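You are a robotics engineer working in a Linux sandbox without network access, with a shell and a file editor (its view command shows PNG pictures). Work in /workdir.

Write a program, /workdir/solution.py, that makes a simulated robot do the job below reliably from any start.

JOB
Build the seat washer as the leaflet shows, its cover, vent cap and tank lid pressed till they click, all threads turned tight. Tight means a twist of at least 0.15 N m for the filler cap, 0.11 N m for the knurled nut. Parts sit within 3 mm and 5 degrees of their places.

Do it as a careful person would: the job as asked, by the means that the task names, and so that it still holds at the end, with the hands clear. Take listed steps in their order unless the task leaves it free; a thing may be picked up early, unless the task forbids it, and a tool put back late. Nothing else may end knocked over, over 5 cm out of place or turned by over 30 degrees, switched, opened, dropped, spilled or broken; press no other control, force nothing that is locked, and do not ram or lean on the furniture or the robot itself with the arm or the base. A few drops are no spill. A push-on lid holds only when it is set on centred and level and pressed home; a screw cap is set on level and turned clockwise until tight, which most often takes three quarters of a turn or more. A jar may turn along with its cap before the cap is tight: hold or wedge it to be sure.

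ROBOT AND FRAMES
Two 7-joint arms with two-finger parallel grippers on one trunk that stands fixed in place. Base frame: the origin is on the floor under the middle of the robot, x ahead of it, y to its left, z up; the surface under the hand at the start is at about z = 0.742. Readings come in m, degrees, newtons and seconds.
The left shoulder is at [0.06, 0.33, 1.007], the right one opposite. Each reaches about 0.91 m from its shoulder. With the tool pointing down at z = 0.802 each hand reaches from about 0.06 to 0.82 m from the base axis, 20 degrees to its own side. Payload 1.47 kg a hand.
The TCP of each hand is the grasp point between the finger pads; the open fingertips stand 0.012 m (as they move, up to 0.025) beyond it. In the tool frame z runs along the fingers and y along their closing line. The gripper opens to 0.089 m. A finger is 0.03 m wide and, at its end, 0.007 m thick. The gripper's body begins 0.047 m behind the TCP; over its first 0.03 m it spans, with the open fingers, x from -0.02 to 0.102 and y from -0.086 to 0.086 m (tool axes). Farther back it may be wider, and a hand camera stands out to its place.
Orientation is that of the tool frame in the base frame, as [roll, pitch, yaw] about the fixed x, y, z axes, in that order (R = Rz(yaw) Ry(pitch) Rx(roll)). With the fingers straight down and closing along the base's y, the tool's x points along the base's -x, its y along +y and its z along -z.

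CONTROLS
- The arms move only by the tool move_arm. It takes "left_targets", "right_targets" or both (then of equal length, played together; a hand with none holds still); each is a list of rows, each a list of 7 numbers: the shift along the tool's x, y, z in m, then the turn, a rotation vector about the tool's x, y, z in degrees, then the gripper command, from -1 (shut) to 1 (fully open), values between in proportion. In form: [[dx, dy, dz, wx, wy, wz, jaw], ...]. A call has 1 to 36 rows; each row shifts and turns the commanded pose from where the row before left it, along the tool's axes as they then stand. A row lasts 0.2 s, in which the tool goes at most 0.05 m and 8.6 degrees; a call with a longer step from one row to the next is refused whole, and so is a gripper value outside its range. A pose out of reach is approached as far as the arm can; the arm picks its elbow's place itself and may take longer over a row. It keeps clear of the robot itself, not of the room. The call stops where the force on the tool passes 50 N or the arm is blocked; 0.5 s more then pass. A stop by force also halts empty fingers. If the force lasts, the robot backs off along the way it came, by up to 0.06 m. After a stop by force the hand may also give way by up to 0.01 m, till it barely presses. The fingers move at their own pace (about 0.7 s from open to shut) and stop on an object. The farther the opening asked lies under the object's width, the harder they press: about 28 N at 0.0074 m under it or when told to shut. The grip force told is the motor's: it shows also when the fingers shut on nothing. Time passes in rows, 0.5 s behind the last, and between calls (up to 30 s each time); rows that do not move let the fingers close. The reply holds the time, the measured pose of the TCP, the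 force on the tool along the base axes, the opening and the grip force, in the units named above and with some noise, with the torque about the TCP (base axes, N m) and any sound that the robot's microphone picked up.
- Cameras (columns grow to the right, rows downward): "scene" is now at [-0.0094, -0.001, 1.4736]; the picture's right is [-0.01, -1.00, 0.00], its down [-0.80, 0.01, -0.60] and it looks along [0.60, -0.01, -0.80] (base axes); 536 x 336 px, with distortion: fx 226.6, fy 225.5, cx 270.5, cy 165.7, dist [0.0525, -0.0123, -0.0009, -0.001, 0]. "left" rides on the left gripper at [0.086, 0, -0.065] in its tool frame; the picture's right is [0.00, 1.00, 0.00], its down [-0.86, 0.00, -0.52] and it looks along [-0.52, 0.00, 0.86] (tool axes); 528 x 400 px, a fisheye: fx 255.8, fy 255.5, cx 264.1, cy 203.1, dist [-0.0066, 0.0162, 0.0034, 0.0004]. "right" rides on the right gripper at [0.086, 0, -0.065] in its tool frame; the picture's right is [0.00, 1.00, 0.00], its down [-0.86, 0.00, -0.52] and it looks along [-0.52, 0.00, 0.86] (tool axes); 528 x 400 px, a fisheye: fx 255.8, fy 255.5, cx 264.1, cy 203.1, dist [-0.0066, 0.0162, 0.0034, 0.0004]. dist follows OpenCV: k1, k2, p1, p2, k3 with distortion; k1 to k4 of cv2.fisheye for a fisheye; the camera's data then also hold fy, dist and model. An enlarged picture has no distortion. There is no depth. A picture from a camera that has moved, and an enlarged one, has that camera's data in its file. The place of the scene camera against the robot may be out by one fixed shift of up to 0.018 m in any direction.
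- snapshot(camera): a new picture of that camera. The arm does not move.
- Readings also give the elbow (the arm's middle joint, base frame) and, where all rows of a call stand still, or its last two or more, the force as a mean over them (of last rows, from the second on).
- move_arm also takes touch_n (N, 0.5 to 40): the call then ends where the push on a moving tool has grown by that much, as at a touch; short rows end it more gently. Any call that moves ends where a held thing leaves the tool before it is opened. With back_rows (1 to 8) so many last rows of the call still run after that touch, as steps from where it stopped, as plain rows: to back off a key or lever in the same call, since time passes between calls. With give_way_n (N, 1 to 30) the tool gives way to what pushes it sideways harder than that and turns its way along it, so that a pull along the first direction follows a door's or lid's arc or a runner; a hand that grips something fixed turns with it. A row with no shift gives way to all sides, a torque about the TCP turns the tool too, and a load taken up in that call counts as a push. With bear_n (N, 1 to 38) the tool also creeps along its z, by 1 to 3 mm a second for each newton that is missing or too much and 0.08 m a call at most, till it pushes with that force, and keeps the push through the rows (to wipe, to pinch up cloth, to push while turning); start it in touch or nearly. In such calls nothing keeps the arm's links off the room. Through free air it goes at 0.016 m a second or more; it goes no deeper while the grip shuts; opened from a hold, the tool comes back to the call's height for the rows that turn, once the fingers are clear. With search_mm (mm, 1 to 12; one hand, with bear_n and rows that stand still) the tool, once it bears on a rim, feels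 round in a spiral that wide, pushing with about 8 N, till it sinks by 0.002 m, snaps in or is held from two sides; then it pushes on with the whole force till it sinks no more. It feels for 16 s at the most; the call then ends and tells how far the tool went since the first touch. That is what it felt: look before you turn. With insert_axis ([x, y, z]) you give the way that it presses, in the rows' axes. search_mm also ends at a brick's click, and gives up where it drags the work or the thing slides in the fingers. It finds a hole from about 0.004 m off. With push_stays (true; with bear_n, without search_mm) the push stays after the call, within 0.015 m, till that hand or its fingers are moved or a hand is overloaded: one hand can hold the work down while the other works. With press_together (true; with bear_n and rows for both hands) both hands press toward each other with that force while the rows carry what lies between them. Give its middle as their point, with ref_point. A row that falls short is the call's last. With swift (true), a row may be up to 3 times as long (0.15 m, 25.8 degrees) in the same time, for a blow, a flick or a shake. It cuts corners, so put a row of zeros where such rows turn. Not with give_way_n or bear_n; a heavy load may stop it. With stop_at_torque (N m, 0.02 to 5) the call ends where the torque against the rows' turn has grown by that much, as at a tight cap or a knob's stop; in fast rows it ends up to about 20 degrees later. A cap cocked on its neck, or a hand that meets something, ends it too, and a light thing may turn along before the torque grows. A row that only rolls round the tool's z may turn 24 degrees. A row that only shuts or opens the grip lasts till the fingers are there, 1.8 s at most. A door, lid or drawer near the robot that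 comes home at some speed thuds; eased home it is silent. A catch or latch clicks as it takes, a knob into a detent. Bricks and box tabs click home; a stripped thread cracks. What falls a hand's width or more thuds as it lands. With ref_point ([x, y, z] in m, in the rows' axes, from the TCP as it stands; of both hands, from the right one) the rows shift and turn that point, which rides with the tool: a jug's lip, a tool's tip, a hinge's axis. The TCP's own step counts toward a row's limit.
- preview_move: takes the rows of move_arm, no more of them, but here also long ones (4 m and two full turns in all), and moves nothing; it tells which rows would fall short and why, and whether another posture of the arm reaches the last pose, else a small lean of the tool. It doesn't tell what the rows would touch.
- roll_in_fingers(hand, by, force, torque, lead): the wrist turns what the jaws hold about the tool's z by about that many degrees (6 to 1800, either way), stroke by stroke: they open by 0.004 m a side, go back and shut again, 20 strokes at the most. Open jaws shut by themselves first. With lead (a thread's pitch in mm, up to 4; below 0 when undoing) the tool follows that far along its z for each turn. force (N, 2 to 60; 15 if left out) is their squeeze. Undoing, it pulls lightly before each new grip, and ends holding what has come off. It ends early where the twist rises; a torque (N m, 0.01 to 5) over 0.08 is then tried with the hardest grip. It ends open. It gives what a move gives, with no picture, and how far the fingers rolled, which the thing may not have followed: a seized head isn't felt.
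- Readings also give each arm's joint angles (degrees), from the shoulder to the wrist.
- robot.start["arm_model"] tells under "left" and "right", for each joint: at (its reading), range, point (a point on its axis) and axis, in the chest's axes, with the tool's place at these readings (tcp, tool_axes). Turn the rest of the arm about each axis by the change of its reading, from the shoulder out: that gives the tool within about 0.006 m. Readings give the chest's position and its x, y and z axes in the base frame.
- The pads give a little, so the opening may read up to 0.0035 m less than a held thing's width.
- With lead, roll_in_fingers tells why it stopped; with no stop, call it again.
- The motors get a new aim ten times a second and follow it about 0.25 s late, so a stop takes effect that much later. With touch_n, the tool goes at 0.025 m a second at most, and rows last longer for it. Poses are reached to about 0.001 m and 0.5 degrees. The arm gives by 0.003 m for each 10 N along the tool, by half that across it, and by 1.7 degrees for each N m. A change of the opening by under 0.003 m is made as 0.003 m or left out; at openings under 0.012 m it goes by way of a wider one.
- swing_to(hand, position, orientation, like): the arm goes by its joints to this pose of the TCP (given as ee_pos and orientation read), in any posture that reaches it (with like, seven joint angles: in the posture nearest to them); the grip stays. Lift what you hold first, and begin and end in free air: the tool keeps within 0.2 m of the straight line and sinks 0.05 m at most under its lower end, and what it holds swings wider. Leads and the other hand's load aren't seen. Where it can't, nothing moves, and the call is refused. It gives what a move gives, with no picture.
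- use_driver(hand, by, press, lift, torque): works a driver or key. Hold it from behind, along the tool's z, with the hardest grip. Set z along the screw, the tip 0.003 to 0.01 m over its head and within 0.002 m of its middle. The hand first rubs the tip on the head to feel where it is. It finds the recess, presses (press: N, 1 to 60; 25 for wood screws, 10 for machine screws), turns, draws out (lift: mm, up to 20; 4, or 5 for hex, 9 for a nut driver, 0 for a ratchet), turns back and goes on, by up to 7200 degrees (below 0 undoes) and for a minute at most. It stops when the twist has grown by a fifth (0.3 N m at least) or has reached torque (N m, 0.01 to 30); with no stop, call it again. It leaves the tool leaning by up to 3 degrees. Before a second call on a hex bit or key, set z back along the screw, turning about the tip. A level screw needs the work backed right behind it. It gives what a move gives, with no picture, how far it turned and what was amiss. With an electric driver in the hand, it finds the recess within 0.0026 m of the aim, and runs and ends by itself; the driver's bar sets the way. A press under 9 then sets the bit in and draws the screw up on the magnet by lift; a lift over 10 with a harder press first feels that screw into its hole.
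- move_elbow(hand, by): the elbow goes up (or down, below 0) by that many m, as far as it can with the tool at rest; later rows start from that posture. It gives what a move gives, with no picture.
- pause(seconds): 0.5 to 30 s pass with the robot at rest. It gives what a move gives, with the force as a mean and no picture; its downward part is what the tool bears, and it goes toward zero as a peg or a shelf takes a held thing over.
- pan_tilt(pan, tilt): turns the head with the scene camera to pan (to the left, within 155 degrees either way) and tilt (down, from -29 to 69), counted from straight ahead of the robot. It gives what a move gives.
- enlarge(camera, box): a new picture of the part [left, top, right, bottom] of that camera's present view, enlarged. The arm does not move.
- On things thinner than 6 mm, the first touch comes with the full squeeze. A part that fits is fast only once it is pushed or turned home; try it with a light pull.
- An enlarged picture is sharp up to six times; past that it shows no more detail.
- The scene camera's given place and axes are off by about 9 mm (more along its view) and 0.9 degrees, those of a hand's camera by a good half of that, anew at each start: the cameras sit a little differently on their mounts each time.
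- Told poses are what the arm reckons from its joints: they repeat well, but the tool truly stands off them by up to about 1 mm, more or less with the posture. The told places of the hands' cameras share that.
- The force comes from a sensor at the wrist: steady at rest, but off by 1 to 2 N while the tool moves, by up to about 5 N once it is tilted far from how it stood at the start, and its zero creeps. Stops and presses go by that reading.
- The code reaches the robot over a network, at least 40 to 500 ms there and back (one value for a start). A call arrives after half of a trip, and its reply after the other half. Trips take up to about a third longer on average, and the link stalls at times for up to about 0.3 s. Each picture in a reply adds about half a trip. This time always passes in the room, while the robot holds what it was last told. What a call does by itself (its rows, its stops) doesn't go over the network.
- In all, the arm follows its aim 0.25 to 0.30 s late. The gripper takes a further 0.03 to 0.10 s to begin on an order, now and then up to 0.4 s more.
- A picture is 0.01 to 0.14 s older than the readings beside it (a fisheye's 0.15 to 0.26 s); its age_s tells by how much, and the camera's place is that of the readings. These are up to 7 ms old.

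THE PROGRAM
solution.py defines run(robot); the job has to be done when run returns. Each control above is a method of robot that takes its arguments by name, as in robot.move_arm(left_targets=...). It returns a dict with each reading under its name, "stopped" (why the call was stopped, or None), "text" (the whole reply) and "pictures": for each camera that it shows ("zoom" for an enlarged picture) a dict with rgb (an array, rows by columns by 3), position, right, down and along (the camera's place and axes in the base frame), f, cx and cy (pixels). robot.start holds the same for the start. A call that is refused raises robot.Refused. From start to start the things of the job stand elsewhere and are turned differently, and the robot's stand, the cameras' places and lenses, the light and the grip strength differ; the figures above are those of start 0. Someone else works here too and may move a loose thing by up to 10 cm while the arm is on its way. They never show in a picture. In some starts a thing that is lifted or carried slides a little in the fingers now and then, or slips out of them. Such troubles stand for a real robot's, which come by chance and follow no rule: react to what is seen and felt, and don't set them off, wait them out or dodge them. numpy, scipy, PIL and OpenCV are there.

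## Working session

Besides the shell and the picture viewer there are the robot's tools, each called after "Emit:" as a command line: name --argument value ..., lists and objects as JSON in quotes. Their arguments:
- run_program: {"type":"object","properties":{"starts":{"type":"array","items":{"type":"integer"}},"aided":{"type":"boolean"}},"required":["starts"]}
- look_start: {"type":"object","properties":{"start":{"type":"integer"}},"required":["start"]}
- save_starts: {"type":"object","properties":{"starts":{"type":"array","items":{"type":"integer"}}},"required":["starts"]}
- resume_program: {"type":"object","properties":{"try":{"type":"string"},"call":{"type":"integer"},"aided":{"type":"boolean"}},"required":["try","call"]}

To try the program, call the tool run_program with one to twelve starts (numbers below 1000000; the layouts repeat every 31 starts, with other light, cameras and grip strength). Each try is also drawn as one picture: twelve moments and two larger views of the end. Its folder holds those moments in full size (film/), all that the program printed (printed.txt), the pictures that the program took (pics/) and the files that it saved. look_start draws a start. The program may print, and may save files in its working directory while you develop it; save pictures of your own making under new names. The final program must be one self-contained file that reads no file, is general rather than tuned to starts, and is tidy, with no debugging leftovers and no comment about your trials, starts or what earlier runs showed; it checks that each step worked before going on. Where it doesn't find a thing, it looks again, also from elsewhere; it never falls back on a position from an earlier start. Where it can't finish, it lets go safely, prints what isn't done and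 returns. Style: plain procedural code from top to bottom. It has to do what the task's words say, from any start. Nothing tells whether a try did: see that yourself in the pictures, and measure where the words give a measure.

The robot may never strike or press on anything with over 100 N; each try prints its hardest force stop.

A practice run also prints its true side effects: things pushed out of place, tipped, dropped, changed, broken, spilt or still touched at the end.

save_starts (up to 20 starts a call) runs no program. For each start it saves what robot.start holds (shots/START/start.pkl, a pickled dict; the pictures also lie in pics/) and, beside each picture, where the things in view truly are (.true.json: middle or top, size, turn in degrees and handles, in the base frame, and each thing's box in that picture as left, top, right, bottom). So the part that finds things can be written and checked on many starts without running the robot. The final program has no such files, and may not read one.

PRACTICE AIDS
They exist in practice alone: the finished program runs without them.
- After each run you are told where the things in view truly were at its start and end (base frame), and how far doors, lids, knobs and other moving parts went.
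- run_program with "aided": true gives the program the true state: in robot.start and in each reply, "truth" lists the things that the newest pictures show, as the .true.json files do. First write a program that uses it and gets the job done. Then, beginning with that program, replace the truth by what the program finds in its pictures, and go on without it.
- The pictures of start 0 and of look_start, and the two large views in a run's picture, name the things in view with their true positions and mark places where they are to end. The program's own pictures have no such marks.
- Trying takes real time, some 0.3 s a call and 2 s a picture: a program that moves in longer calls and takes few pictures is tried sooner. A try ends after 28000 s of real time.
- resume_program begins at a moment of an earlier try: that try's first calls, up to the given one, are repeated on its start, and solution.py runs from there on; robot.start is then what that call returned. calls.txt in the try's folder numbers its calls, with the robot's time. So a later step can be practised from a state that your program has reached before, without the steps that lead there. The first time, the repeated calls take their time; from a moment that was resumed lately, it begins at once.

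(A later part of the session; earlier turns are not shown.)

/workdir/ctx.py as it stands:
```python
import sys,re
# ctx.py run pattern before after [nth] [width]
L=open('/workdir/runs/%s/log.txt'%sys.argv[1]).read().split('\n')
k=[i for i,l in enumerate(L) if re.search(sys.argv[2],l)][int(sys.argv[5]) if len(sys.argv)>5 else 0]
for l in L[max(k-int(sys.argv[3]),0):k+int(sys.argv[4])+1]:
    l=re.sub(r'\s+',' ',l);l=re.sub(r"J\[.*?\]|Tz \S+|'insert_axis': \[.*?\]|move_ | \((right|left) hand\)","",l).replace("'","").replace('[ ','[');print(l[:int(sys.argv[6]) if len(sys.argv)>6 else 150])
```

```bash
cd /workdir && cat src/g_handling*
```

```text
# ---------------------------------------------------------------- handling parts

def place_of(step, like=None):
    """Where a step's part belongs; of the poses that come to the same, the one turned most like another."""
    to_come = [earlier for earlier in STEPS if earlier.name == step.parent and not fitted(earlier.name)]
    pose = (place_of(to_come[0]) if to_come else things[step.parent]["pose"]) @ shift(*step.place)
    if like is None:
        return pose
    spin = bearing((inverse(pose) @ like)[:3, 0])
    return pose @ turn(Z * (180 * np.round(spin / 180) if step.name in OBLONG else spin))


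def sight_washer(picture, step):
    """Finds afresh what is built so far, and on it the part that carries a step's part. Returns whether it was seen."""
    base = levelled(things["base"]["pose"])
    relocate("base", raised(base, FLOOR - base[2, 3]))
    for done in STEPS[:STEPS.index(step)]:
        things[done.name]["pose"] = place_of(done, things[done.name]["pose"])
    (names, washer), base = built(step.name), things["base"]["pose"]
    views, others, slack = [(picture, washer)], bodies(*names), (2, 2, 1, 0.15, 0.15, 0.4)
    _, nudged = sweep([picture], washer, [base], grid(0.7, (X, 2.8), (Y, 2.8)), 0.7, others)
    pose, share, count = refine(views, base, slack, others)
    nudged, nudged_share, _ = refine(views, nudged, slack, others, expected=base)
    if nudged_share > share + 0.04:
        pose, share = nudged, nudged_share
    if share < CLEARLY:
        _, moved = sweep([picture], washer, [base @ turn(Z * yaw) for yaw in np.arange(-3, 3.1, 0.75)],
                         grid(1, (X, 10), (Y, 10)), 1, others)
        moved, moved_share, _ = refine(views, moved, slack, others)
        if moved_share > max(share + 0.15, CLEARLY - 0.05):
            pose, share = moved, moved_share
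    if DEBUG: note('   washer', round(share, 2), count, dstr(base, pose), pstr(pose)); _mark2(picture, pose)
    if count < 30 or share < PLAINLY:
        return False
    relocate("base", pose)
    if step.parent != "base":
        sight(picture, step.parent, (0.7, 0.7, 0.2, 0.5, 0.5, 1), CLEARLY - 0.1)
    return True


def sight_loose(picture, name):
    """Finds a loose part exactly. It may stand tilted, or lie the other way round."""
    before = things[name]["pose"]
    share = sight(picture, name, (3, 3, 0.7, 0.2, 0.2, 3), PLAINLY, loose=True)
    if share < CLEARLY:
        share = sight_askew(picture, name, before, 4, max(share + 0.1, PLAINLY)) or share
    if not share:
        now["lost"] = name
        raise Trouble("it isn't where it was")
    if name == "cover" and lying(before) and turn_end_for_end([picture], (3, 3, 0.7, 0.2, 0.2, 3), (2, 1.5, 1, 0.6), 1.2):
        raise Trouble("it lies the other way round")
    if name == "waste" and rod_votes([picture], things[name]["pose"]) < 0:
        things[name]["pose"] = turned_over(name, things[name]["pose"])
        raise Trouble("it is the other way up")


def pick(plan):
    """Takes a part and returns its pose in the tool's frame."""
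    name, hand = plan.name, plan.hand
    ready = plan.start @ plan.hold @ shift(z=-plan.back)
    take_turn(hand)
    swing(hand, at_height(hand, ready, HIGH))
    grip(hand, plan.pinch.width + (SNUG if plan.rescue else LEEWAY))
    if keep_track(wide(hand)):
        raise Trouble("something has been moved")
    top = carry(things[name]["pose"], body(name)[0]["edges"][:, :3])[:, 2].max()
    rise = top + 12 - carry(ready, hand_balls(opening(hand))[:, :3])[:, 2].min()
    go(hand, at_height(hand, ready, max(OVER_ALL, ready[2, 3] + rise + 10 - FLOOR)))
    now["failed"].append(plan.start @ plan.hold)   # until it has worked
    lower(hand, leaned(hand, raised(ready, rise)))
    now["failed"].pop()
    sight_loose(look(hand, middle_of(name), 280 if name in OBLONG or lying(plan.start) else 200), name)
    grasp = (things[name]["pose"] if plan.rescue else squared(things[name]["pose"], things[name]["kind"])) @ plan.hold
    ready = grasp @ shift(z=-plan.back)
    try:
        lower(hand, raised(ready, min(rise - 3, 40)), ready, grasp)
        take_hold(hand, plan.pinch)
    except Trouble:
        now["failed"].append(grasp)
        raise
    now["held"] = plan._replace(start=things[name]["pose"])
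    seen = inverse(tool(hand)) @ things[name]["pose"]
    in_hand = turn(Y * turn_of(seen @ plan.hold)[1]) @ inverse(plan.hold)
    middle = carry(plan.hold, Z * fingertip(plan.pinch.width))
    in_hand[:3, 3] += (carry(seen, middle) - carry(in_hand, middle)) * (1, 0, 1)
    now["in hand"] = in_hand


def held_pose():
    return tool(now["held"].hand) @ now["in hand"]


def tool_for(pose):
    """The pose of the tool that has the held part in this pose."""
    return pose @ inverse(now["in hand"])


def convey(goal):
    """Carries the held part over whatever stands near its way, and lowers it to the goal."""
    name, hand = now["held"].name, now["held"].hand
    start, end = tool(hand), tool_for(goal)
    track = np.linspace(start[:2, 3], end[:2, 3], 12)
    tops = [carry(pose, model["edges"][:, :3])[:, 2].max() for model, pose in bodies(name)
            if np.linalg.norm(track - pose[:2, 3], axis=1).min() < model["radius"] + 130]
    load = np.vstack([carry(now["in hand"], body(name)[0]["edges"][:, :3]), hand_balls(opening(hand))[:, :3]])
    hangs = max(-(load @ between(hand, start, end, share)[2, :3]).min() for share in (0, 0.25, 0.5, 0.75, 1))
    level = max(max(tops, default=FLOOR) + 20 + max(hangs, 30), start[2, 3] + 30, end[2, 3] + 20)
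    go(hand, leaned(hand, raised(start, 30)), step=15, within=ANYWHERE)
    go(hand, *[leaned(hand, raised(pose, level - pose[2, 3])) for pose in (start, end)], within=ANYWHERE)
    now["failed"].append(end)   # until it has worked
    go(hand, end, step=5, touch_n=5)
    now["failed"].pop()


def see_held(picture):
    """Notes how the held part sits in the fingers now."""
    name = now["held"].name
    share = sight_held(picture, name, now["in hand"])
    now["in hand"] = inverse(picture["tool"]) @ things[name]["pose"]
    return share


def within_room(pose, rise):
    """Whether the hand can bring the held part down into a pose, as it sits in the fingers."""
    held, poses = now["held"], np.array([tool_for(raised(pose, by)) for by in (0, rise)])
    return spare_reach(held.hand, poses).min() > -1 and room(poses, held.pinch.width, bodies(held.name)).min() > -1


def press(hand, axis, force, rows, **options):
    now["told"][hand] = None
    return call("move_arm", **{hand + "_targets": [row(hand)] * int(np.clip(rows, 6, 36))}, bear_n=force,
                insert_axis=(axis @ tool(hand)[:3, :3]).tolist(), **options)


def let_go(hand, pinch, back=0):
    now["held"] = None
    grip(hand, pinch.width + 8)
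    drawn = tool(hand) @ shift(z=-back)
    go(hand, *[drawn] * (back > 0), leaned(hand, raised(drawn, min(pinch.high - pinch.low + 15, 40))), step=12, within=ANYWHERE)


def set_down(pose):
    """Sets the held part down on the table; unless it stands on its foot there, it has to be found afresh."""
    held, kind = now["held"], kind_of(now["held"].name)
    convey(raised(pose, 30))
    see_held(look(held.hand, carry(tool(held.hand), Z * 15), 280))
    go(held.hand, tool_for(raised(pose, 16 if lying(held.start) else 8)), step=15)
    move(held.hand, tool_for(raised(pose, -8)), step=2, touch_n=2.5)
    things[held.name]["pose"] = right_way_up(kind, pose)
    if lean_of(things[held.name]["pose"]) > 1:
        now["lost"] = held.name
    let_go(held.hand, held.pinch, held.back)


def height_over(seat, pose):
    return (inverse(seat) @ pose)[2, 3]


def ease_in(step, seat):
    """Lowers a part that a push would turn in the fingers into the mouth of its place.

    Where it meets the rim, it is lifted and tried a little to one side. Returns the seat as the hand felt it, if it did.
    """
    hand = now["held"].hand
    for aside in ((0, 0), (-0.9, 0), (0.9, 0), (0, 1.2), (0, -1.2), (-1.8, 0), (1.8, 0)):
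        mouth = shift(*tool(hand)[:3, :2] @ aside * (1, 1, 0)) @ seat
        go(hand, tool_for(mouth @ shift(z=step.entry + 2)))
        move(hand, tool_for(mouth @ shift(z=step.entry - 6)), step=1, rest=1, touch_n=2.5)
        if height_over(seat, held_pose()) < step.entry - 4.5:
            return mouth
    return None


def line_up(step):
    """Looks at the held part and at its place, and returns the pose in which it will sit there."""
    picture = look(now["held"].hand, carry(place_of(step), Z * (step.entry + 15)), 300)
    things[step.name]["pose"] = held_pose()
    if not sight_washer(picture, step):
        now["lost"] = "base"
        raise Trouble("the base isn't where it was")
    if see_held(picture) < PLAINLY - 0.03 or lean_of(held_pose()) > 35:
        raise Trouble("it doesn't sit in the fingers as it should")
    seat = place_of(step, held_pose())
    if not within_room(seat, step.entry):
        raise Trouble("it has slid too far in the fingers")
    return seat


def push_in(step, seat, searches):
    """Pushes the held part down into its seat, feeling round for the way in if need be. Returns whether it went in."""
    hand = now["held"].hand
    move(hand, tool_for(seat @ shift(z=step.rest - 3)), step=4, touch_n=3)
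    for options in [{}] + [{"search_mm": width} for width in searches]:
        press(hand, -seat[:3, 2], step.push, 6 + (height_over(seat, held_pose()) - step.rest) / 2, **options)
        if not holding(hand, now["held"].pinch):
            raise Trouble("it slipped out of the fingers")
        if height_over(seat, held_pose()) < step.rest + min(4, (step.entry - step.rest) / 2):
            things[step.name]["pose"] = seat @ shift(z=step.rest)
            return True
    return False


def settle(step, feel):
    """Lines the held part up and lowers it into its place. Returns whether it went in."""
    hand, seat = now["held"].hand, line_up(step)
    if step.name in ("boot", "foam", "lid"):
        mouth = ease_in(step, seat)
        went_in = mouth is not None and push_in(step, mouth, [])
    else:
        go(hand, tool_for(seat @ shift(z=step.entry + 2)), step=5, touch_n=5)
        went_in = push_in(step, seat, [feel])
    if not went_in:
        go(hand, tool_for(seat @ shift(z=step.entry + 8)), step=10)
    return went_in


def sits_right(step, highest):
    """Whether a step's part is thought to sit level in its place, no higher over it than that."""
    pose = things[step.name]["pose"]
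    off = inverse(place_of(step, pose)) @ pose
    return np.hypot(*off[:2, 3]) < 5 and -5 < off[2, 3] < highest + 3.5 and np.linalg.norm(turn_of(off)) < 5


def sight_seated(picture, step, highest):
    """Finds a part that has been set in its place. Returns the share of its edges that were found."""
    name = step.name
    sight_washer(picture, step)
    seat = place_of(step, things[name]["pose"])
    heights = np.linspace(0, highest, int(highest / 1.5) + 1) if name in now["fast"] else [highest]
    poses = swivelled(name, seat) if name == "nozzle" else [seat @ shift(z=z) for z in heights]
    things[name]["pose"] = sweep([picture], body(name)[0], poses, grid(0.7, (X, 0.7), (Y, 0.7)), 0.7, bodies(name))[1]
    share = sight(picture, name, (0.7, 0.7, 2, 2, 2, 1), PLAINLY)
    if share < 0.85:
        share = sight_askew(picture, name, seat, min(step.entry, 30), max(share + 0.1, PLAINLY)) or share
    if DEBUG: note('   seated', name, round(share, 2), dstr(seat, things[name]["pose"]))
    return share


def second_look(hand, name):
    """A picture of a part from higher up and farther round it; the hand then comes back."""
    start, middle = aim(hand), middle_of(name)
    higher = leaned(hand, raised(start, 70))
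    go(hand, higher, leaned(hand, turn(-Z * np.copysign(60, wrist_roll(hand, start)), middle) @ higher), within=ANYWHERE)
    picture = look(hand, middle, 220)
    go(hand, higher, start, within=ANYWHERE)
    return picture


def check_seated(step, hand, highest):
    """Looks whether a part sits in its place, no higher over it than that. If not, it counts as loose unless it is fast."""
    name = step.name
    share = sight_seated(look(hand, middle_of(name), 300), step, highest)
    if not (share and sits_right(step, highest)):
        first_share, first_pose = share, things[name]["pose"]
        share = sight_seated(second_look(hand, name), step, highest)
        if first_share > share + 0.15:
            share, things[name]["pose"] = first_share, first_pose
    right = share > 0 and sits_right(step, highest)
    things[name]["fitted"] = right or name in now["fast"]
    if not share:
        now["lost"] = name
    if not right:
        raise Trouble("it doesn't sit right")


def put_on(step):
    """Fetches a step's part and sets it in its place."""
    for _ in range(8):
        plan, final = plan_step(step)
        pick(plan)
        if final:
            break
        set_down(plan.goal)
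        if now["lost"]:
            seek(plan.name)
            now["lost"] = None
    else:
        raise Trouble("no hand can get it there")
    convey(place_of(step, plan.goal) @ shift(z=step.entry + 8))
    if not any(settle(step, feel) for feel in (3, 4, 5)):
        raise Trouble("it doesn't go in")
    let_go(plan.hand, plan.pinch)
    check_seated(step, plan.hand, step.rest)
```

```bash
cd /workdir && grep -n -A75 'PLAN cover final 7 right pinch 58 back 0 tilt 0 from \[421' runs/045_start134/log.txt | head -0; python3 ctx.py 045_start134 '!!! cover' 25 40 1 190; ls runs/045_start134
```

```text
#273 picture right
 search cover 3 0.68 [421.81 -89.32 742. ] tilt 0.0 yaw 0.0
#274 570s swing R 0 [373.2, -89.4, 1016.5] F [-0.4, 0.5, -0.7]  g 88.7 0.2  
#275 572s R 3 [373.1, -89.5, 1016.6] F [-0.2, 0.4, -0.9]  g 88.7 0.1 
#276 picture right
#277 573s swing R 0 [371.7, 0.6, 1016.0] F [-0.1, 0.1, -0.7]  g 88.7 0.0  
#278 575s R 3 [371.6, 0.6, 1016.2] F [-0.1, 0.3, -0.8]  g 88.7 0.2 
#279 picture right
#280 576s swing R 0 [463.9, -179.9, 1016.8] F [-0.2, 0.3, -0.8]  g 88.7 0.0  
#281 578s R 3 [464.0, -179.4, 1016.8] F [-0.1, 0.3, -0.8]  g 88.7 0.1 
#282 picture right
 fallen cover [422. -89. 794.] 0.83 [421.08 -89.17 743.01] tilt 0.5 yaw 103.0
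 sought cover [421.08 -89.17 742. ] tilt 0.0 yaw 103.0
PLAN cover final 7 right pinch 58 back 0 tilt 0 from [421. -89. 742.] roll -6 to [578. -73. 768.] roll 4
#283 602s swing R 0 [421.4, -88.7, 992.0] F [-0.4, -0.1, -0.9]  g 88.7 0.0  
#284 603s R 3 [421.1, -88.9, 992.3] F [-0.6, -0.2, -0.8]  g 72.0 0.1 
#285 picture right
#286 605s R 5 [420.4, -89.4, 882.5] F [-0.3, -0.2, -0.9]  g 72.0 0.1 
#287 607s R 5 {touch_n: 5} [421.1, -89.1, 872.6] F [-0.4, -0.1, -0.9]  g 72.0 0.1 
#288 picture right
 sight cover 0.79 d[1.57 -0.84 0.99] r[0.23 -0.01 -0. ] [422.65 -90.01 742.99] tilt 0.2 yaw 103.0
#289 610s R 11 {touch_n: 5} [422.5, -90.8, 838.6] F [-0.6, 0.0, -0.8]  g 72.0 0.0  
#290 613s R 5 [422.5, -90.6, 838.8] F [-0.3, 0.2, -0.8]  g 57.6 25.3 
#291 614s R 5 [422.3, -90.8, 868.9] F [-0.6, 0.0, -1.3]  g 57.6 25.1 
#292 617s R 9 [570.6, -73.9, 977.4] F [-0.4, -0.3, -0.8]  g 50.0 0.0  stopped in row 7: the held thing left the tool 
!!! cover: it slipped out of the fingers
#293 618s R 5 [570.5, -74.1, 1037.4] F [-0.5, 0.0, -0.7]  g 50.0 0.1 {heard: thud}
SEEK cover
#294 620s swing R 0 [522.5, -74.0, 1016.3] F [-0.2, 0.4, -1.2]  g 50.0 0.1  
#295 622s R 3 [522.4, -74.0, 1016.6] F [-0.4, 0.5, -1.1]  g 88.7 0.1 
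#296 picture right
#297 624s swing R 0 [423.8, 15.3, 1016.3] F [-0.6, 0.5, -0.7]  g 88.7 0.0  
#298 626s R 3 [422.6, 16.6, 1016.3] F [-0.3, 0.4, -1.0]  g 88.7 0.0 
#299 picture right
#300 628s swing R 0 [612.7, -163.4, 1016.1] F [-0.3, 0.8, -0.8]  g 88.7 0.1  
#301 630s R 3 [612.6, -163.9, 1016.3] F [-0.7, 0.4, -1.1]  g 88.7 0.1 
#302 picture right
 search cover 3 0.00 
#303 632s swing R 0 [555.0, -35.2, 1016.5] F [-0.4, -0.1, -1.2]  g 88.7 0.1  
#304 633s R 3 [554.8, -34.6, 1016.6] F [-0.3, 0.4, -0.9]  g 88.7 0.0 
#305 picture right
#306 635s swing R 0 [454.8, 54.9, 1016.7] F [-0.4, 0.4, -0.9]  g 88.7 0.1  
#307 636s R 3 [454.8, 55.2, 1016.5] F [-0.3, 0.7, -1.1]  g 88.7 0.0 
#308 picture right
#309 639s swing R 0 [644.2, -123.7, 1017.1] F [-0.4, 0.6, -0.9]  g 88.7 0.0  
#310 641s R 3 [645.3, -124.9, 1016.8] F [-0.3, 0.5, -0.8]  g 88.7 0.1 
#311 picture right
 fallen cover [603. -35. 825.] 0.00 
#312 658s swing R 0 [552.3, -130.7, 1016.6] F [-0.3, 0.7, -0.6]  g 88.7 0.0  
#313 659s R 3 [552.6, -130.7, 1016.4] F [-0.1, 0.6, -0.7]  g 88.7 0.1 
#314 picture right
#315 660s swing R 0 [451.8, -40.4, 1016.9] F [-0.6, 0.6, -0.7]  g 88.7 0.1  
#316 662s R 3 [452.6, -40.7, 1016.9] F [-0.4, 0.3, -0.6]  g 88.7 0.1 
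#317 picture right
#318 664s swing R 0 [642.5, -221.3, 1016.3] F [-0.4, 0.8, -0.9]  g 88.7 0.1  
#319 665s R 3 [642.7, -220.9, 1016.5] F [-0.5, 0.7, -0.7]  g 88.7 0.1 
#320 picture right
 fallen cover [601. -131. 824.] 0.00 
#321 686s swing R 0 [523.4, -73.9, 1016.4] F [-0.4, 0.6, -0.6]  g 88.7 0.1  
#322 689s R 3 [522.5, -74.0, 1016.7] F [-0.2, 0.7, -0.8]  g 88.7 0.1 
#323 picture right
#324 691s swing R 0 [422.8, 16.0, 1016.6] F [-0.4, 0.3, -0.6]  g 88.7 0.1  
#325 693s R 3 [422.8, 16.7, 1016.6] F [-0.2, 0.7, -0.5]  g 88.7 0.0 
#326 picture right
#327 695s swing R 0 [612.8, -164.4, 1016.5] F [-0.3, 0.8, -0.3]  g 88.7 0.0  
#328 697s R 3 [612.5, -163.7, 1017.0] F [-0.4, 0.6, -0.7]  g 88.7 0.0 
calls.txt
film
film.png
log.txt
p0002.pkl
p0004.pkl
p0006.pkl
p0008.pkl
p0012.pkl
p0015.pkl
p0019.pkl
p0022.pkl
p0025.pkl
p0028.pkl
p0032.pkl
p0035.pkl
p0041.pkl
p0047.pkl
p0051.pkl
p0054.pkl
p0058.pkl
p0061.pkl
p0064.pkl
p0067.pkl
p0070.pkl
p0073.pkl
p0077.pkl
p0080.pkl
p0086.pkl
p0092.pkl
p0096.pkl
p0099.pkl
p0105.pkl
p0112.pkl
p0116.pkl
p0119.pkl
p0125.pkl
p0132.pkl
p0136.pkl
p0139.pkl
p0145.pkl
p0151.pkl
p0155.pkl
p0158.pkl
p0164.pkl
p0170.pkl
p0173.pkl
p0233.pkl
p0248.pkl
p0257.pkl
p0260.pkl
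p0267.pkl
p0270.pkl
p0273.pkl
p0276.pkl
p0279.pkl
p0282.pkl
p0285.pkl
p0288.pkl
p0296.pkl
p0299.pkl
p0302.pkl
p0305.pkl
p0308.pkl
p0311.pkl
p0314.pkl
p0317.pkl
p0320.pkl
p0323.pkl
p0326.pkl
p0329.pkl
p0332.pkl
p0335.pkl
p0338.pkl
p0342.pkl
p0345.pkl
p0348.pkl
p0351.pkl
p0354.pkl
p0357.pkl
p0360.pkl
p0363.pkl
p0367.pkl
p0370.pkl
p0373.pkl
p0376.pkl
p0379.pkl
p0382.pkl
p0385.pkl
p0388.pkl
p0391.pkl
p0394.pkl
p0397.pkl
p0400.pkl
p0403.pkl
p0406.pkl
p0409.pkl
p0412.pkl
p0416.pkl
p0419.pkl
p0422.pkl
p0426.pkl
p0429.pkl
p0432.pkl
p0436.pkl
p0440.pkl
p0443.pkl
p0446.pkl
p0449.pkl
p0452.pkl
p0455.pkl
p0458.pkl
p0461.pkl
p0464.pkl
p0467.pkl
p0470.pkl
p0473.pkl
p0477.pkl
p0480.pkl
p0483.pkl
pics
printed.txt
solution.py
state_boot.pkl
state_cover.pkl
state_first_seal.pkl
state_impeller.pkl
state_motor.pkl
state_nut.pkl
state_second_seal.pkl
```

```bash
cd /workdir && cat src/d_motion* src/f_planning*
```

```text
# ---------------------------------------------------------------- moving the arms

SIDE = {"left": 1, "right": -1}
HIGH = 250    # the height over the table at which an empty hand travels
OVER_ALL = 130   # the height at which it clears any loose part
ANYWHERE = np.inf   # a leeway for moves whose end doesn't matter
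now = {}      # the robot, its last reply, the cameras' mounts, the openings asked for, what is held, what is fast
things = {}   # name -> kind, pose and whether it has been fitted to the washer


class Trouble(Exception):
    """A step went wrong and has to be tried afresh."""


class Impasse(Exception):
    """The job can't be finished."""


def call(control, **arguments):
    reply = getattr(now["robot"], control)(**arguments)
    if "clock" in reply:
        now["reply"] = reply
    sounds = str(reply.get("heard") or "")
    now["catches"] += sounds.count("snap") - sounds.count("pop")
    if "snap" in sounds and now["step"] in CLICKS:
        now["fast"].add(now["step"])
    return reply


def aim(hand):
    """The pose that the hand was last told, which its rows count from; it follows that more truly than it reads."""
    told = now["told"].get(hand)
    return told if told is not None and miss(hand, told) < 1.6 else tool(hand)


def tool(hand):
    pose = shift(*np.array(now["reply"][hand + "_ee_pos"]) * 1000)
    pose[:3, :3] = Rotation.from_euler("xyz", now["reply"][hand + "_orientation"], degrees=True).as_matrix()
    return pose


def opening(hand):
    return now["reply"][hand + "_finger_gap"] * 1000


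def shoulder(hand):
    return np.array([60, 330 * SIDE[hand], 1007])


def pointing(heading, tilt):
    """The fingers down with the camera toward the heading, and tilted to point that way."""
    return turn(Z * heading) @ turn(-Y * tilt) @ turn(X * 180)


def to_wrist(hand, poses):
    return poses[..., :3, 3] - 247 * poses[..., :3, 2] - shoulder(hand)


def outward(hand, poses):
    """The bearing of the wrist from the shoulder."""
    return bearing(to_wrist(hand, poses).T)


def wrist_roll(hand, poses):
    """How far the hand is rolled from the middle of its range, where the camera faces outward."""
    return wrap(bearing(poses[..., :3, 1].T) + 90 - outward(hand, poses))


def spare_reach(hand, poses):
    along, wrist = poses[..., :3, 2], to_wrist(hand, poses)
    height = (wrist * along).sum(-1)
    return 648.9 - np.hypot(np.linalg.norm(wrist - height[..., None] * along, axis=-1) - 76, height)


def winding(hand, poses):
    """How far the hand points up past the line of the forearm; the wrist winds up to its stop on the way there."""
    wrist, heading = to_wrist(hand, poses), np.radians(outward(hand, poses))
    span = np.linalg.norm(wrist, axis=1)
    dip = np.arccos(np.clip((351 ** 2 + span ** 2 - 298 ** 2) / (2 * 351 * span), -1, 1)) - np.arcsin(wrist[:, 2] / span)
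    x, y, z = poses[:, :3, 2].T
    ahead, aside = x * np.cos(heading) + y * np.sin(heading), y * np.cos(heading) - x * np.sin(heading)
    return np.maximum(0.3 + ahead * np.sin(dip) + z * np.cos(dip) - 0.5 * np.abs(aside), 0)


def leaned(hand, pose):
    """The pose, leaned outward about the TCP as far as it takes to reach it."""
    axis = np.cross(unit((pose[:3, 3] - shoulder(hand)) * (1, 1, 0)), Z)
    for _ in range(40):
        if spare_reach(hand, pose) > 6:
            break
        pose = turn(axis, pose[:3, 3]) @ pose
    return pose


def roll_between(hand, start, end):
    """The turn about the upright from one pose to another, the way round that keeps the wrist off its stop."""
    roll = wrist_roll(hand, end) - wrist_roll(hand, start) + outward(hand, end) - outward(hand, start)
    return roll if abs(wrap(roll)) > 40 else wrap(roll)


def between(hand, start, end, share):
    roll = roll_between(hand, start, end)
    pose = turn(Z * roll * share) @ turn(turn_of(turn(-Z * roll) @ end @ inverse(start)) * share) @ start
    pose[:3, 3] = start[:3, 3] + share * (end[:3, 3] - start[:3, 3])
    return pose


def way(hand, start, end, step, bend):
    """The poses of the rows from start to end, at most step and bend apart."""
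    count = int(max(np.linalg.norm(end[:3, 3] - start[:3, 3]) / step, abs(roll_between(hand, start, end)) / bend)) + 1
    while True:
        poses = [start] + [leaned(hand, between(hand, start, end, k / count)) for k in range(1, count)] + [end]
        if count > 100 or all(np.linalg.norm(turn_of(b @ inverse(a))) < bend for a, b in zip(poses, poses[1:])):
            return poses[1:]
        count += 1


def row(hand, change=np.eye(4)):
    jaw = np.clip(2 * now["asked"][hand] / FULLY_OPEN - 1, -1, 1)
    return [float(value) for value in (*change[:3, 3] / 1000, *turn_of(change), jaw)]


def move(hand, *goals, step=45, bend=8.4, rest=0, **options):
    """Moves through the goals, then rests for some rows. Returns the reply."""
    poses = [aim(hand)]
    for goal in goals:
        poses += way(hand, poses[-1], goal, step, bend)
    rows = [row(hand, inverse(a) @ b) for a, b in zip(poses, poses[1:])] + [row(hand)] * rest
    for first in range(0, len(rows), 36):
        reply = call("move_arm", **{hand + "_targets": rows[first:first + 36]}, **options)
        if reply["stopped"]:
            break
    now["told"][hand] = None if reply["stopped"] else poses[-1]
    return reply


def miss(hand, goal):
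    """How far the tool is from the goal, counting a degree as a millimetre."""
    change = inverse(tool(hand)) @ goal
    return np.linalg.norm(np.r_[change[:3, 3], turn_of(change)])


def go(hand, *goals, step=45, within=2, **options):
    """Moves through free air and makes sure that the tool has come that near the last goal."""
    for _ in range(3):
        stopped = move(hand, *goals, step=step, rest=2, **options)["stopped"]
        if now["held"] and not holding(now["held"].hand, now["held"].pinch):
            raise Trouble("it slipped out of the fingers")
        if stopped and "left the tool" not in stopped:
            now["lost"] = "base"
            raise Trouble("the arm was stopped on its way")
        if not stopped:
            goals = goals[-1:]
            if miss(hand, goals[0]) < within:
                return
    if miss(hand, goals[-1]) > within + 2:
        raise Trouble("the arm can't reach there")


def lower(hand, *goals):
    """Lowers the open fingers, feeling for what might be in their way."""
    move(hand, *goals, step=5, rest=2, touch_n=5)
    if miss(hand, goals[-1]) > 3:
        raise Trouble("the fingers met something")


def holding(hand, pinch):
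    least = max(pinch.width - pinch.squeeze - 1, 0.65 * pinch.width - 2)
    return least < opening(hand) < pinch.width + 3 and now["reply"][hand + "_grasp_force"] > 0.5


def grip(hand, *gaps):
    """Sets the fingers to one opening after the other and lets them come to rest."""
    rows = []
    for now["asked"][hand] in gaps:
        rows += [row(hand)] * 2
    call("move_arm", **{hand + "_targets": rows + [row(hand)]})


def take_hold(hand, pinch, gently=True):
    """Shuts the fingers on something; gently, they first slow down just short of it."""
    gap = pinch.width - pinch.squeeze
    grip(hand, *([max(pinch.width + 2, 13), gap] if gently else [gap]))
    for _ in range(3):
        if now["reply"]["stopped"] or not holding(hand, pinch):   # they may not have come to rest yet
            grip(hand, gap)
    if not holding(hand, pinch):
        grip(hand, max(pinch.width, opening(hand)) + 8)
        raise Trouble("the fingers missed it")


def raised(pose, by):
    return shift(z=by) @ pose


def at_height(hand, pose, height):
    return leaned(hand, raised(pose, FLOOR + height - pose[2, 3]))


def withdraw(hand):
    """Takes the empty hand straight up to where it can travel."""
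    if tool(hand)[2, 3] < FLOOR + HIGH - 10:
        height = max(HIGH, tool(hand)[2, 3] - FLOOR + 60)
        go(hand, leaned(hand, raised(tool(hand), 60)), at_height(hand, tool(hand), height), within=20)


def swing_to(hand, pose, like=None):
    """Swings the hand by its joints to a pose, with the elbow up unless told otherwise. Returns whether it found a way."""
    like = like or [-SIDE[hand] * outward(hand, pose), -10, 0, 100, 0, 60, SIDE[hand] * wrist_roll(hand, pose)]
    orientation = Rotation.from_matrix(pose[:3, :3]).as_euler("xyz", degrees=True)
    try:
        call("swing_to", hand=hand, position=(pose[:3, 3] / 1000).tolist(), orientation=orientation.tolist(),
             like=[float(angle) for angle in like])
    except now["robot"].Refused:
        return False
    now["told"][hand] = pose
    return True


def swing(hand, pose):
    """Takes the empty hand high over the table to a pose, if need be in several stages."""
    withdraw(hand)
    for share in (0.5, 0.35, 0.65, 0.2):
        if swing_to(hand, pose):
            return
        swing_to(hand, leaned(hand, between(hand, tool(hand), pose, share)))
    go(hand, pose)


def park(hand):
    pose = shift(380, 500 * SIDE[hand], FLOOR + 300) @ pointing(0, 14)
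    if miss(hand, pose) > 30:
        swing(hand, pose)


def other(hand):
    return "left" if hand == "right" else "right"


def take_turn(hand):
    """Gets the other hand out of this one's way."""
    park(other(hand))
# ---------------------------------------------------------------- planning
# The ways to pinch each kind of part, the best first: its width there, the heights over its foot between which the
# pads touch it, the bearing of the line that the fingers close along (None: any), and how far they squeeze.

Pinch = namedtuple("Pinch", "width low high closing squeeze breadth offset", defaults=[0, 0])
PINCHES = {
    "seal": [Pinch(25.8, 1.2, 8.5, None, 3.2)],
    "boot": [Pinch(42.6, 26, 36, None, 11)],
    "motor": [Pinch(35.6, 35, 54, None, 8), Pinch(35.6, 10, 35, None, 8)],
    "impeller": [Pinch(46.8, 1.5, 12, None, 8)],
    "nut": [Pinch(21.6, 5, 13, None, 14)],
    "cover": [Pinch(58, 74, 97, None, 8)],
    "foam": [Pinch(43.6, 9, 18, None, 16)],
    "vent": [Pinch(58.4, 4, 21, None, 8)],
    "clean": [Pinch(58.6, 68, 95, 0, 8), Pinch(32, 98, 114, None, 8)],
    "strainer": [Pinch(30.8, 16, 23, None, 6)],
    "cap": [Pinch(41.6, 5, 23, None, 8)],
    "waste": [Pinch(59, 70, 96, 0, 8), Pinch(9, 71, 87, None, 9)],
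    "float": [Pinch(29.8, 5, 18, None, 6)],
    "lid": [Pinch(16.3, 14, 27.5, 0, 8), Pinch(52.4, 14, 27.5, 90, 8)],
    "nozzle": [Pinch(54.2, 62, 80, 0, 8), Pinch(16.3, 62, 80, 90, 8)],
}
LEEWAY = 14           # how much wider than a part the fingers are opened round it
EASY, HARD = 36, 60   # the costs of a plan that needs no second thought, and of one that is a last resort

# A plan takes a part from its start to a goal with one hand. hold is the tool's pose in the part's frame. The hand
# comes straight down to a point that lies back from there along the fingers. A rescue is for a part that has fallen.
Plan = namedtuple("Plan", "cost name hand pinch hold start goal back rescue", defaults=[None] * 6 + [0, False])


def hold(pinch, spin, tilt):
    """The tool's pose on a standing part. A tilted pad is set off so that its low corner does the holding."""
    aside = np.clip(0.4 * tilt, -12, 12) * (pinch.high - pinch.low < 15)
    tip = pinch.low + (15 - abs(aside)) * np.sin(np.radians(abs(tilt)))
    middle = (tip + pinch.high) / 2
    depth = (middle - tip) / np.cos(np.radians(tilt))
    return shift(z=middle) @ pointing(spin, tilt) @ shift(aside, 0, depth - fingertip(pinch.width))


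def side_hold(pinch, spin, tilt):
    """The tool's pose on the upper end of a tall part that lies on its side."""
    return turn(Z * spin) @ shift(z=pinch.high - 17) @ pointing(0, tilt) @ shift(z=14 - fingertip(pinch.width))


def squared(pose, kind):
    """The pose of a part that leans, set upright about its middle; the fingers needn't lean with it."""
    half = SHAPES[kind]["height"] / 2
    return pose if lying(pose) else levelled(pose @ shift(z=half)) @ shift(z=-half)


def balls_at(poses, gap):
    """The middles of the balls that fill the hand, for each pose of the tool, and their radii."""
    balls = hand_balls(gap)
    return balls[:, :3] @ poses[:, :3, :3].transpose(0, 2, 1) + poses[:, None, :3, 3], balls[:, 3]


def room(poses, gap, others):
    """For each pose of the tool, how near the hand comes to the other things."""
    points, radii = balls_at(poses, gap)
    nearest = np.full(points.shape[:2], 40.0)
    for model, pose in others:
        local = carry(inverse(pose), points)
        near = (np.hypot(local[..., 0], local[..., 1]) < model["radius"] + radii + 40) & (local[..., 2] < model["height"] + radii + 40)
        gaps = distance(model["solids"], local[near]) - np.broadcast_to(radii, near.shape)[near]
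        nearest[near] = np.minimum(nearest[near], gaps)
    over_table = np.where(radii > 5, points[..., 2] - radii - FLOOR, 40)
    return np.minimum(nearest, over_table).min(1)


def passes(kind, pose, holds, gap, back=0):
    """For each hold on a part in a pose, whether the hand gets there past the part itself."""
    aloft = raised(pose, 500)
    stages = [aloft @ holds] + [raised(aloft @ holds @ shift(z=-back), by) for by in (0, 12, 28, 50)]
    clear = np.ones(len(holds), bool)
    for stage in stages:
        clear[clear] = room(stage[clear], gap, [(SHAPES[kind], aloft)]) > 1
    return clear


def trespass(poses):
    """How far the hand stands out over the area of the parts, where it isn't known what stands."""
    (points, radii), (low, high) = balls_at(poses, 60), now["area"]
    beyond = np.maximum(np.maximum(low[1] - points[..., 1], points[..., 1] - high[1]), points[..., 0] - high[0])
    return np.maximum(beyond + radii - 0.5 * np.maximum(points[..., 2] - FLOOR - 150, 0), 0).max(1)


def view_blocked(poses, point, others):
    """For each pose of the tool, whether something stands between its camera and a point."""
    eyes = (poses @ CAMERA_MOUNT)[:, None, :3, 3]
    points = point + (eyes - point) * np.linspace(0.3, 0.9, 7)[:, None]
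    return np.min([distance(model["solids"], carry(inverse(pose), points)).min(1) for model, pose in others], 0) < 2


def failures(poses):
    """For each pose of the tool, how many grasps much like it have failed in this step."""
    return sum(np.abs((poses - failed) * (25, 25, 25, 1)).max((1, 2)) < 10 for failed in now["failed"])


def tilts(poses):
    """For each pose of the tool, how far it is from pointing down, and how far the line it closes along is from level."""
    return np.degrees(np.arccos(np.clip(-poses[:, 2, 2], -1, 1))), np.degrees(np.arcsin(np.minimum(np.abs(poses[:, 2, 1]), 1)))


def costs(hand, poses, gap, others, point, rise, ease, most_slant=11):
    """How bad each pose of the tool is for working at a point, coming from rise above it; a tilt of ease costs one."""
    reach = np.minimum(spare_reach(hand, poses), spare_reach(hand, raised(poses, rise)))
    cramped = np.maximum(260 - np.linalg.norm(to_wrist(hand, poses)[:, :2], axis=1), 0)
    roll, (tilt, slant) = np.abs(wrist_roll(hand, poses)), tilts(poses)
    live = (reach > 4) & (cramped < 90) & (roll < 150) & (slant < most_slant) & (tilt < 76)
    strain = (roll / 90) ** 3 + 60 / np.maximum(reach, 1) + cramped / 6 + 40 * winding(hand, poses)
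    cost = np.where(live, (tilt / ease) ** 2 + (tilt > 2) + strain, np.inf)
    if live.any():
        poses = poses[live]
        free = np.min([room(raised(poses, by), gap, others) for by in (0, rise / 2, rise)], 0)
        cost[live] += (np.where(free > 0.5, 60 / (np.maximum(free, 0) + 1), np.inf) + 8 * failures(poses)
                       + trespass(poses) / (2 if now["failed"] else 5) + 6 * view_blocked(poses, point, others))
    return cost


def cheapest(plans):
    return min(plans, key=lambda plan: plan.cost, default=Plan(np.inf))


def plan_move(name, start, goal, rise, others, steepest=75):
    """Chooses the hand and its hold on a part, and which way round the part is to come to its goal."""
    kind, best = things[name]["kind"], Plan(np.inf)
    start = squared(start, kind)
    if lying(start):
        holder, ease, angles = side_hold, 25, [sign * tilt for tilt in (45, 60, 30, 75, 20) if tilt <= steepest for sign in (1, -1)]
    else:
        holder, ease, angles = hold, 8.5, sorted(range(-40, 41, 4), key=abs)
    for (rank, pinch), tilt in product(enumerate(PINCHES[kind]), angles):
        if not lying(start) and 2 * (tilt / ease) ** 2 + 8 * rank > best.cost:
            continue
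        spins = np.arange(0, 360, 15) if pinch.closing is None else np.array([pinch.closing - 90, pinch.closing + 90])
        holds = np.array([holder(pinch, spin, tilt) for spin in spins])
        fits = passes(kind, start, holds, pinch.width + LEEWAY)
        allowed = fits[:, None] & ((spins[:, None] - spins) % (180 if kind in OBLONG else 1) == 0)
        for hand in SIDE:
            taking = costs(hand, start @ holds, pinch.width + LEEWAY + 4, others, carry(start, Z * pinch.high), 40, ease)
            if taking.min() < best.cost:
                leaving = costs(hand, goal @ holds, pinch.width + 8, others, carry(goal, Z * rise), rise + 8, ease)
                rolling = np.abs(wrist_roll(hand, start @ holds)[:, None] - wrist_roll(hand, goal @ holds)) / 40 * lying(start)
                both = np.where(allowed, taking[:, None] + leaving + rolling, np.inf) + 8 * rank
                first, last = np.unravel_index(both.argmin(), both.shape)
                best = cheapest([best, Plan(both.min(), name, hand, pinch, holds[first], start,
                                            goal @ holds[last] @ inverse(holds[first]))])
    return best


def free_places(name, others):
    """A few places among the parts where there is room to set one down, those that both hands reach first."""
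    radius, (low, high) = SHAPES[things[name]["kind"]]["radius"], now["area"]
    places = grid(15, (X, 300), (Y, 500)) + (*(low + high) / 2, FLOOR)
    places = places[((places[:, :2] > low + 20 + radius) & (places[:, :2] < high - 20 - radius)).all(1)]
    free = np.min([distance(model["solids"], carry(inverse(pose), places + Z * 15)) for model, pose in others], 0) - radius
    reach = np.array([np.linalg.norm((places - shoulder(hand))[:, :2], axis=1) for hand in SIDE])
    worth = np.minimum(free, 45) - np.maximum(reach.max(0) - 660, 0) / 8 - np.maximum(reach.min(0) - 660, 0)
    chosen = []
    for k in np.argsort(-worth):
        if free[k] > 12 and len(chosen) < 6 and all(np.linalg.norm(places[k] - place) > 50 for place in chosen):
            chosen.append(places[k])
    return chosen


def at_its_turn(step):
    """What will stand round a step's part when the steps before it are done."""
    to_come = [earlier for earlier in STEPS[:STEPS.index(step)] if not fitted(earlier.name)]
    return (bodies(step.name, *[earlier.name for earlier in to_come])
            + [(SHAPES[kind_of(earlier.name)], place_of(earlier)) for earlier in to_come])


def plan_relay(step, others, keep_off=()):
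    """Plans to stand a step's part on a free place from which it is easier to take to its own."""
    name, then, best = step.name, at_its_turn(step), Plan(np.inf)
    kind, start = things[name]["kind"], things[name]["pose"]
    for place, yaw in product(free_places(name, [*others, *keep_off]), range(0, 180 if kind in OBLONG else 1, 45)):
        if best.cost > EASY - 6:
            stop = shift(*place) @ turn(Z * yaw)
            there = plan_move(name, start, stop, 20, others)
            if there.cost < best.cost:
                onward = plan_move(name, stop, place_of(step), step.entry, then)
                best = cheapest([best, there._replace(cost=max(there.cost, onward.cost))])
    return best
```

```bash
cd /workdir && python3 ctx.py 045_start149 'checkpoint nozzle' 0 130 0 170 | grep -v 'picture\|swing'
```

```text
=== checkpoint nozzle call 509
#510 1068s R 5 [646.8, -232.7, 1008.2] F [-0.4, 0.3, -0.3]  g 3.9 0.0 
PLAN nozzle final 16 right pinch 54.2 back 0 tilt 0 from [429. -319. 742.] roll 14 to [594. -140. 767.] roll -20
#512 1073s R 3 [429.0, -318.4, 992.4] F [-0.2, 0.2, -0.2]  g 68.3 0.1 
#514 1075s R 5 [428.8, -318.8, 872.0] F [-0.2, 0.3, -0.3]  g 68.3 0.0 
#515 1076s R 5 {touch_n: 5} [429.4, -318.5, 857.4] F [-0.4, 0.3, -0.3]  g 68.3 0.0 
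 sight nozzle 0.85 d[0.01 -0.5 0.66] r[-0.06 0.15 -0.31] [429.16 -319.08 742.66] tilt 0.2 yaw 105.0
#517 1080s R 10 {touch_n: 5} [429.3, -318.5, 827.1] F [-0.4, 0.4, -0.2]  g 68.3 0.0  
#518 1082s R 5 [429.4, -318.7, 827.3] F [-0.3, 0.2, -0.1]  g 53.6 21.8 
#519 1084s R 5 [429.3, -318.7, 857.8] F [-0.3, 0.2, -0.6]  g 53.6 21.9 
#520 1086s R 12 [554.3, -183.0, 1006.1] F [-0.3, 0.3, -0.3]  g 44.9 0.0  stopped in row 9: the held thing left the tool {heard: thud, thud}
!!! nozzle: it slipped out of the fingers
SEEK nozzle
#522 1089s R 3 [506.0, -183.0, 1017.0] F [-0.4, 0.6, -0.2]  g 88.8 0.0 
#525 1092s R 3 [406.0, -93.1, 1017.0] F [-0.5, 0.6, 0.0]  g 88.8 0.2 
#528 1097s R 3 [595.5, -272.5, 1016.2] F [-0.5, 0.6, -0.1]  g 88.8 0.1 
 search nozzle 3 0.29 [454.22 -141.65 742. ] tilt 0.0 yaw 9.6
#531 1102s R 3 [597.2, -238.1, 1016.5] F [-0.3, 0.5, -0.2]  g 88.8 0.0 
#534 1106s R 3 [497.4, -148.5, 1017.1] F [-0.5, 0.5, 0.1]  g 88.8 0.0 
#537 1110s R 3 [671.9, -328.4, 1016.3] F [-0.5, 0.5, 0.0]  g 88.8 0.0 
 fallen nozzle [645. -238. 845.] 0.32 [614.66 -237.33 841.57] tilt 80.9 yaw 90.1
#540 1144s R 3 [409.6, -132.0, 1016.7] F [-0.4, 0.6, 0.0]  g 88.8 0.1 
#543 1147s R 3 [372.1, -42.3, 1016.5] F [-0.3, 0.5, 0.0]  g 88.8 0.1 
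#546 1151s R 3 [499.3, -222.3, 1016.4] F [-0.4, 0.7, 0.0]  g 88.8 0.0 
 fallen nozzle [458. -132. 765.] 0.75 [406.85 -139.78 756.83] tilt 96.5 yaw 99.6
 sought nozzle [406.85 -139.78 759.59] tilt 96.5 yaw 99.6
PLAN nozzle RELAY 28 right pinch 54.2 back 0 tilt 75 from [407. -140. 760.] roll -15 to [483. -123. 741.] roll 77
#549 1185s R 3 [470.3, -128.0, 992.1] F [-0.2, 0.1, -0.7]  g 62.8 0.0 
#551 1187s R 5 [469.5, -128.4, 871.5] F [-0.1, 0.1, -0.7]  g 62.8 0.1 
#552 1191s R 16 {touch_n: 5} [469.6, -127.8, 802.2] F [-0.1, 0.2, -0.5]  g 62.8 0.1  
 sight nozzle 0.66 d[-0.02 0.11 -0.81] r[0.07 -0.08 -0.31] [406.83 -139.67 758.78] tilt 96.4 yaw 99.3
 askew nozzle 0.78 [406.81 -139.7 757.83] tilt 95.3 yaw 99.0
#554 1194s R 9 {touch_n: 5} [469.4, -129.3, 774.2] F [-0.2, 0.3, -0.5]  g 62.8 0.1  
#555 1196s R 5 [469.5, -129.3, 774.5] F [-0.2, -0.1, -0.3]  g 52.0 15.4 
#556 1198s R 4 [467.9, -129.4, 801.7] F [-0.4, 0.0, -0.9]  g 45.3 0.0 stopped in row 2: the held thing left the tool 
!!! nozzle: it slipped out of the fingers
#557 1200s R 7 [467.4, -129.6, 992.6] F [-0.2, 0.0, -0.6]  g 45.3 0.1 
SEEK nozzle
#559 1204s R 3 [371.5, -139.2, 1016.8] F [-0.7, 0.5, -0.1]  g 88.8 0.0 
#562 1207s R 3 [371.8, -48.9, 1016.5] F [-0.4, 0.5, -0.2]  g 88.8 0.2 
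#565 1211s R 3 [447.0, -229.3, 1016.2] F [-0.6, 0.5, -0.3]  g 88.8 0.0 
 search nozzle 3 0.30 [456.53 -141.29 742. ] tilt 0.0 yaw 2.0
#568 1222s R 3 [412.5, -131.5, 1016.9] F [-0.6, 0.6, -0.2]  g 88.8 0.1 
#571 1225s R 3 [371.6, -40.6, 1016.5] F [-0.7, 0.4, 0.1]  g 88.8 0.0 
#574 1228s R 3 [502.7, -221.2, 1016.5] F [-0.7, 0.7, -0.1]  g 88.8 0.1 
 fallen nozzle [461. -131. 764.] 0.75 [410.85 -138.41 755.97] tilt 94.8 yaw 99.2
 sought nozzle [410.85 -138.41 758.38] tilt 94.8 yaw 99.2
PLAN nozzle RELAY 26 right pinch 54.2 back 0 tilt 75 from [411. -138. 758.] roll -17 to [483. -123. 741.] roll 77
#577 1262s R 3 [473.6, -126.4, 992.4] F [-0.2, 0.4, -0.6]  g 62.1 0.1 
#579 1264s R 5 [473.4, -126.2, 871.8] F [-0.3, 0.2, -0.6]  g 62.1 0.2 
#580 1268s R 16 {touch_n: 5} [473.0, -125.9, 804.6] F [-0.1, 0.3, -0.7]  g 62.1 0.1  
 sight nozzle 0.62 d[0.03 -0.15 -1.08] r[0.03 0.02 0.28] [410.88 -138.56 757.3 ] tilt 94.8 yaw 99.5
 askew nozzle 0.77 [410.83 -138.81 755.43] tilt 93.6 yaw 99.1
#582 1271s R 11 {touch_n: 5} [473.2, -128.4, 774.4] F [0.0, 0.2, -0.7]  g 62.1 0.0  
#583 1273s R 5 [472.5, -128.6, 775.3] F [-0.2, -0.1, 0.1]  g 50.4 11.0 
#584 1274s R 5 [472.6, -128.4, 795.1] F [-0.1, 0.1, -0.6]  g 45.5 0.1 stopped in row 3: the held thing left the tool 
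!!! nozzle: it slipped out of the fingers
#585 1277s R 8 [472.4, -128.4, 992.6] F [-0.1, 0.2, -0.7]  g 45.5 0.1 
SEEK nozzle
#587 1280s R 3 [371.7, -138.1, 1016.7] F [-0.6, 0.6, -0.2]  g 88.8 0.0 
#590 1283s R 3 [371.7, -47.9, 1016.8] F [-0.5, 0.6, 0.0]  g 88.8 0.1 
#593 1288s R 3 [452.6, -228.2, 1016.3] F [-0.5, 0.6, -0.1]  g 88.8 0.2 
 search nozzle 3 0.26 [293.1 -48.63 742. ] tilt 0.0 yaw 21.3
#596 1298s R 3 [415.1, -130.0, 1016.6] F [-0.5, 0.6, -0.1]  g 88.8 0.0 
#599 1302s R 3 [371.5, -40.6, 1016.9] F [-0.6, 0.6, 0.1]  g 88.8 0.0 
#602 1306s R 3 [505.3, -220.2, 1016.8] F [-0.7, 0.6, -0.2]  g 88.8 0.1 
 fallen nozzle [463. -130. 764.] 0.76 [414.45 -138.09 756. ] tilt 95.2 yaw 100.0
 sought nozzle [414.45 -138.09 758.41] tilt 95.2 yaw 100.0
PLAN nozzle RELAY 26 right pinch 54.2 back 0 tilt 75 from [414. -138. 758.] roll -16 to [483. -123. 741.] roll 77
#605 1339s R 3 [477.0, -125.6, 991.7] F [-0.1, 0.4, -0.7]  g 61.6 0.0 
#607 1341s R 5 [476.6, -125.7, 872.2] F [0.0, 0.3, -0.8]  g 61.6 0.0 
#608 1345s R 16 {touch_n: 5} [476.9, -125.4, 803.0] F [-0.2, 0.3, -0.6]  g 61.6 0.0  
 sight nozzle 0.65 d[-0.21 -0.32 -1.46] r[0.04 -0.11 -0.01] [414.24 -138.42 756.94] tilt 95.0 yaw 100.0
 askew nozzle 0.79 [414.2 -138.61 755.28] tilt 93.7 yaw 99.6
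#610 1349s R 10 {touch_n: 5} [476.5, -127.4, 773.9] F [0.0, 0.2, -0.5]  g 61.6 0.1  
#611 1351s R 5 [476.7, -127.4, 774.2] F [-0.2, 0.1, -0.2]  g 52.4 15.7 
#612 1352s R 4 [476.6, -127.1, 802.7] F [-0.2, 0.2, -0.6]  g 45.3 0.1 stopped in row 3: the held thing left the tool 
```

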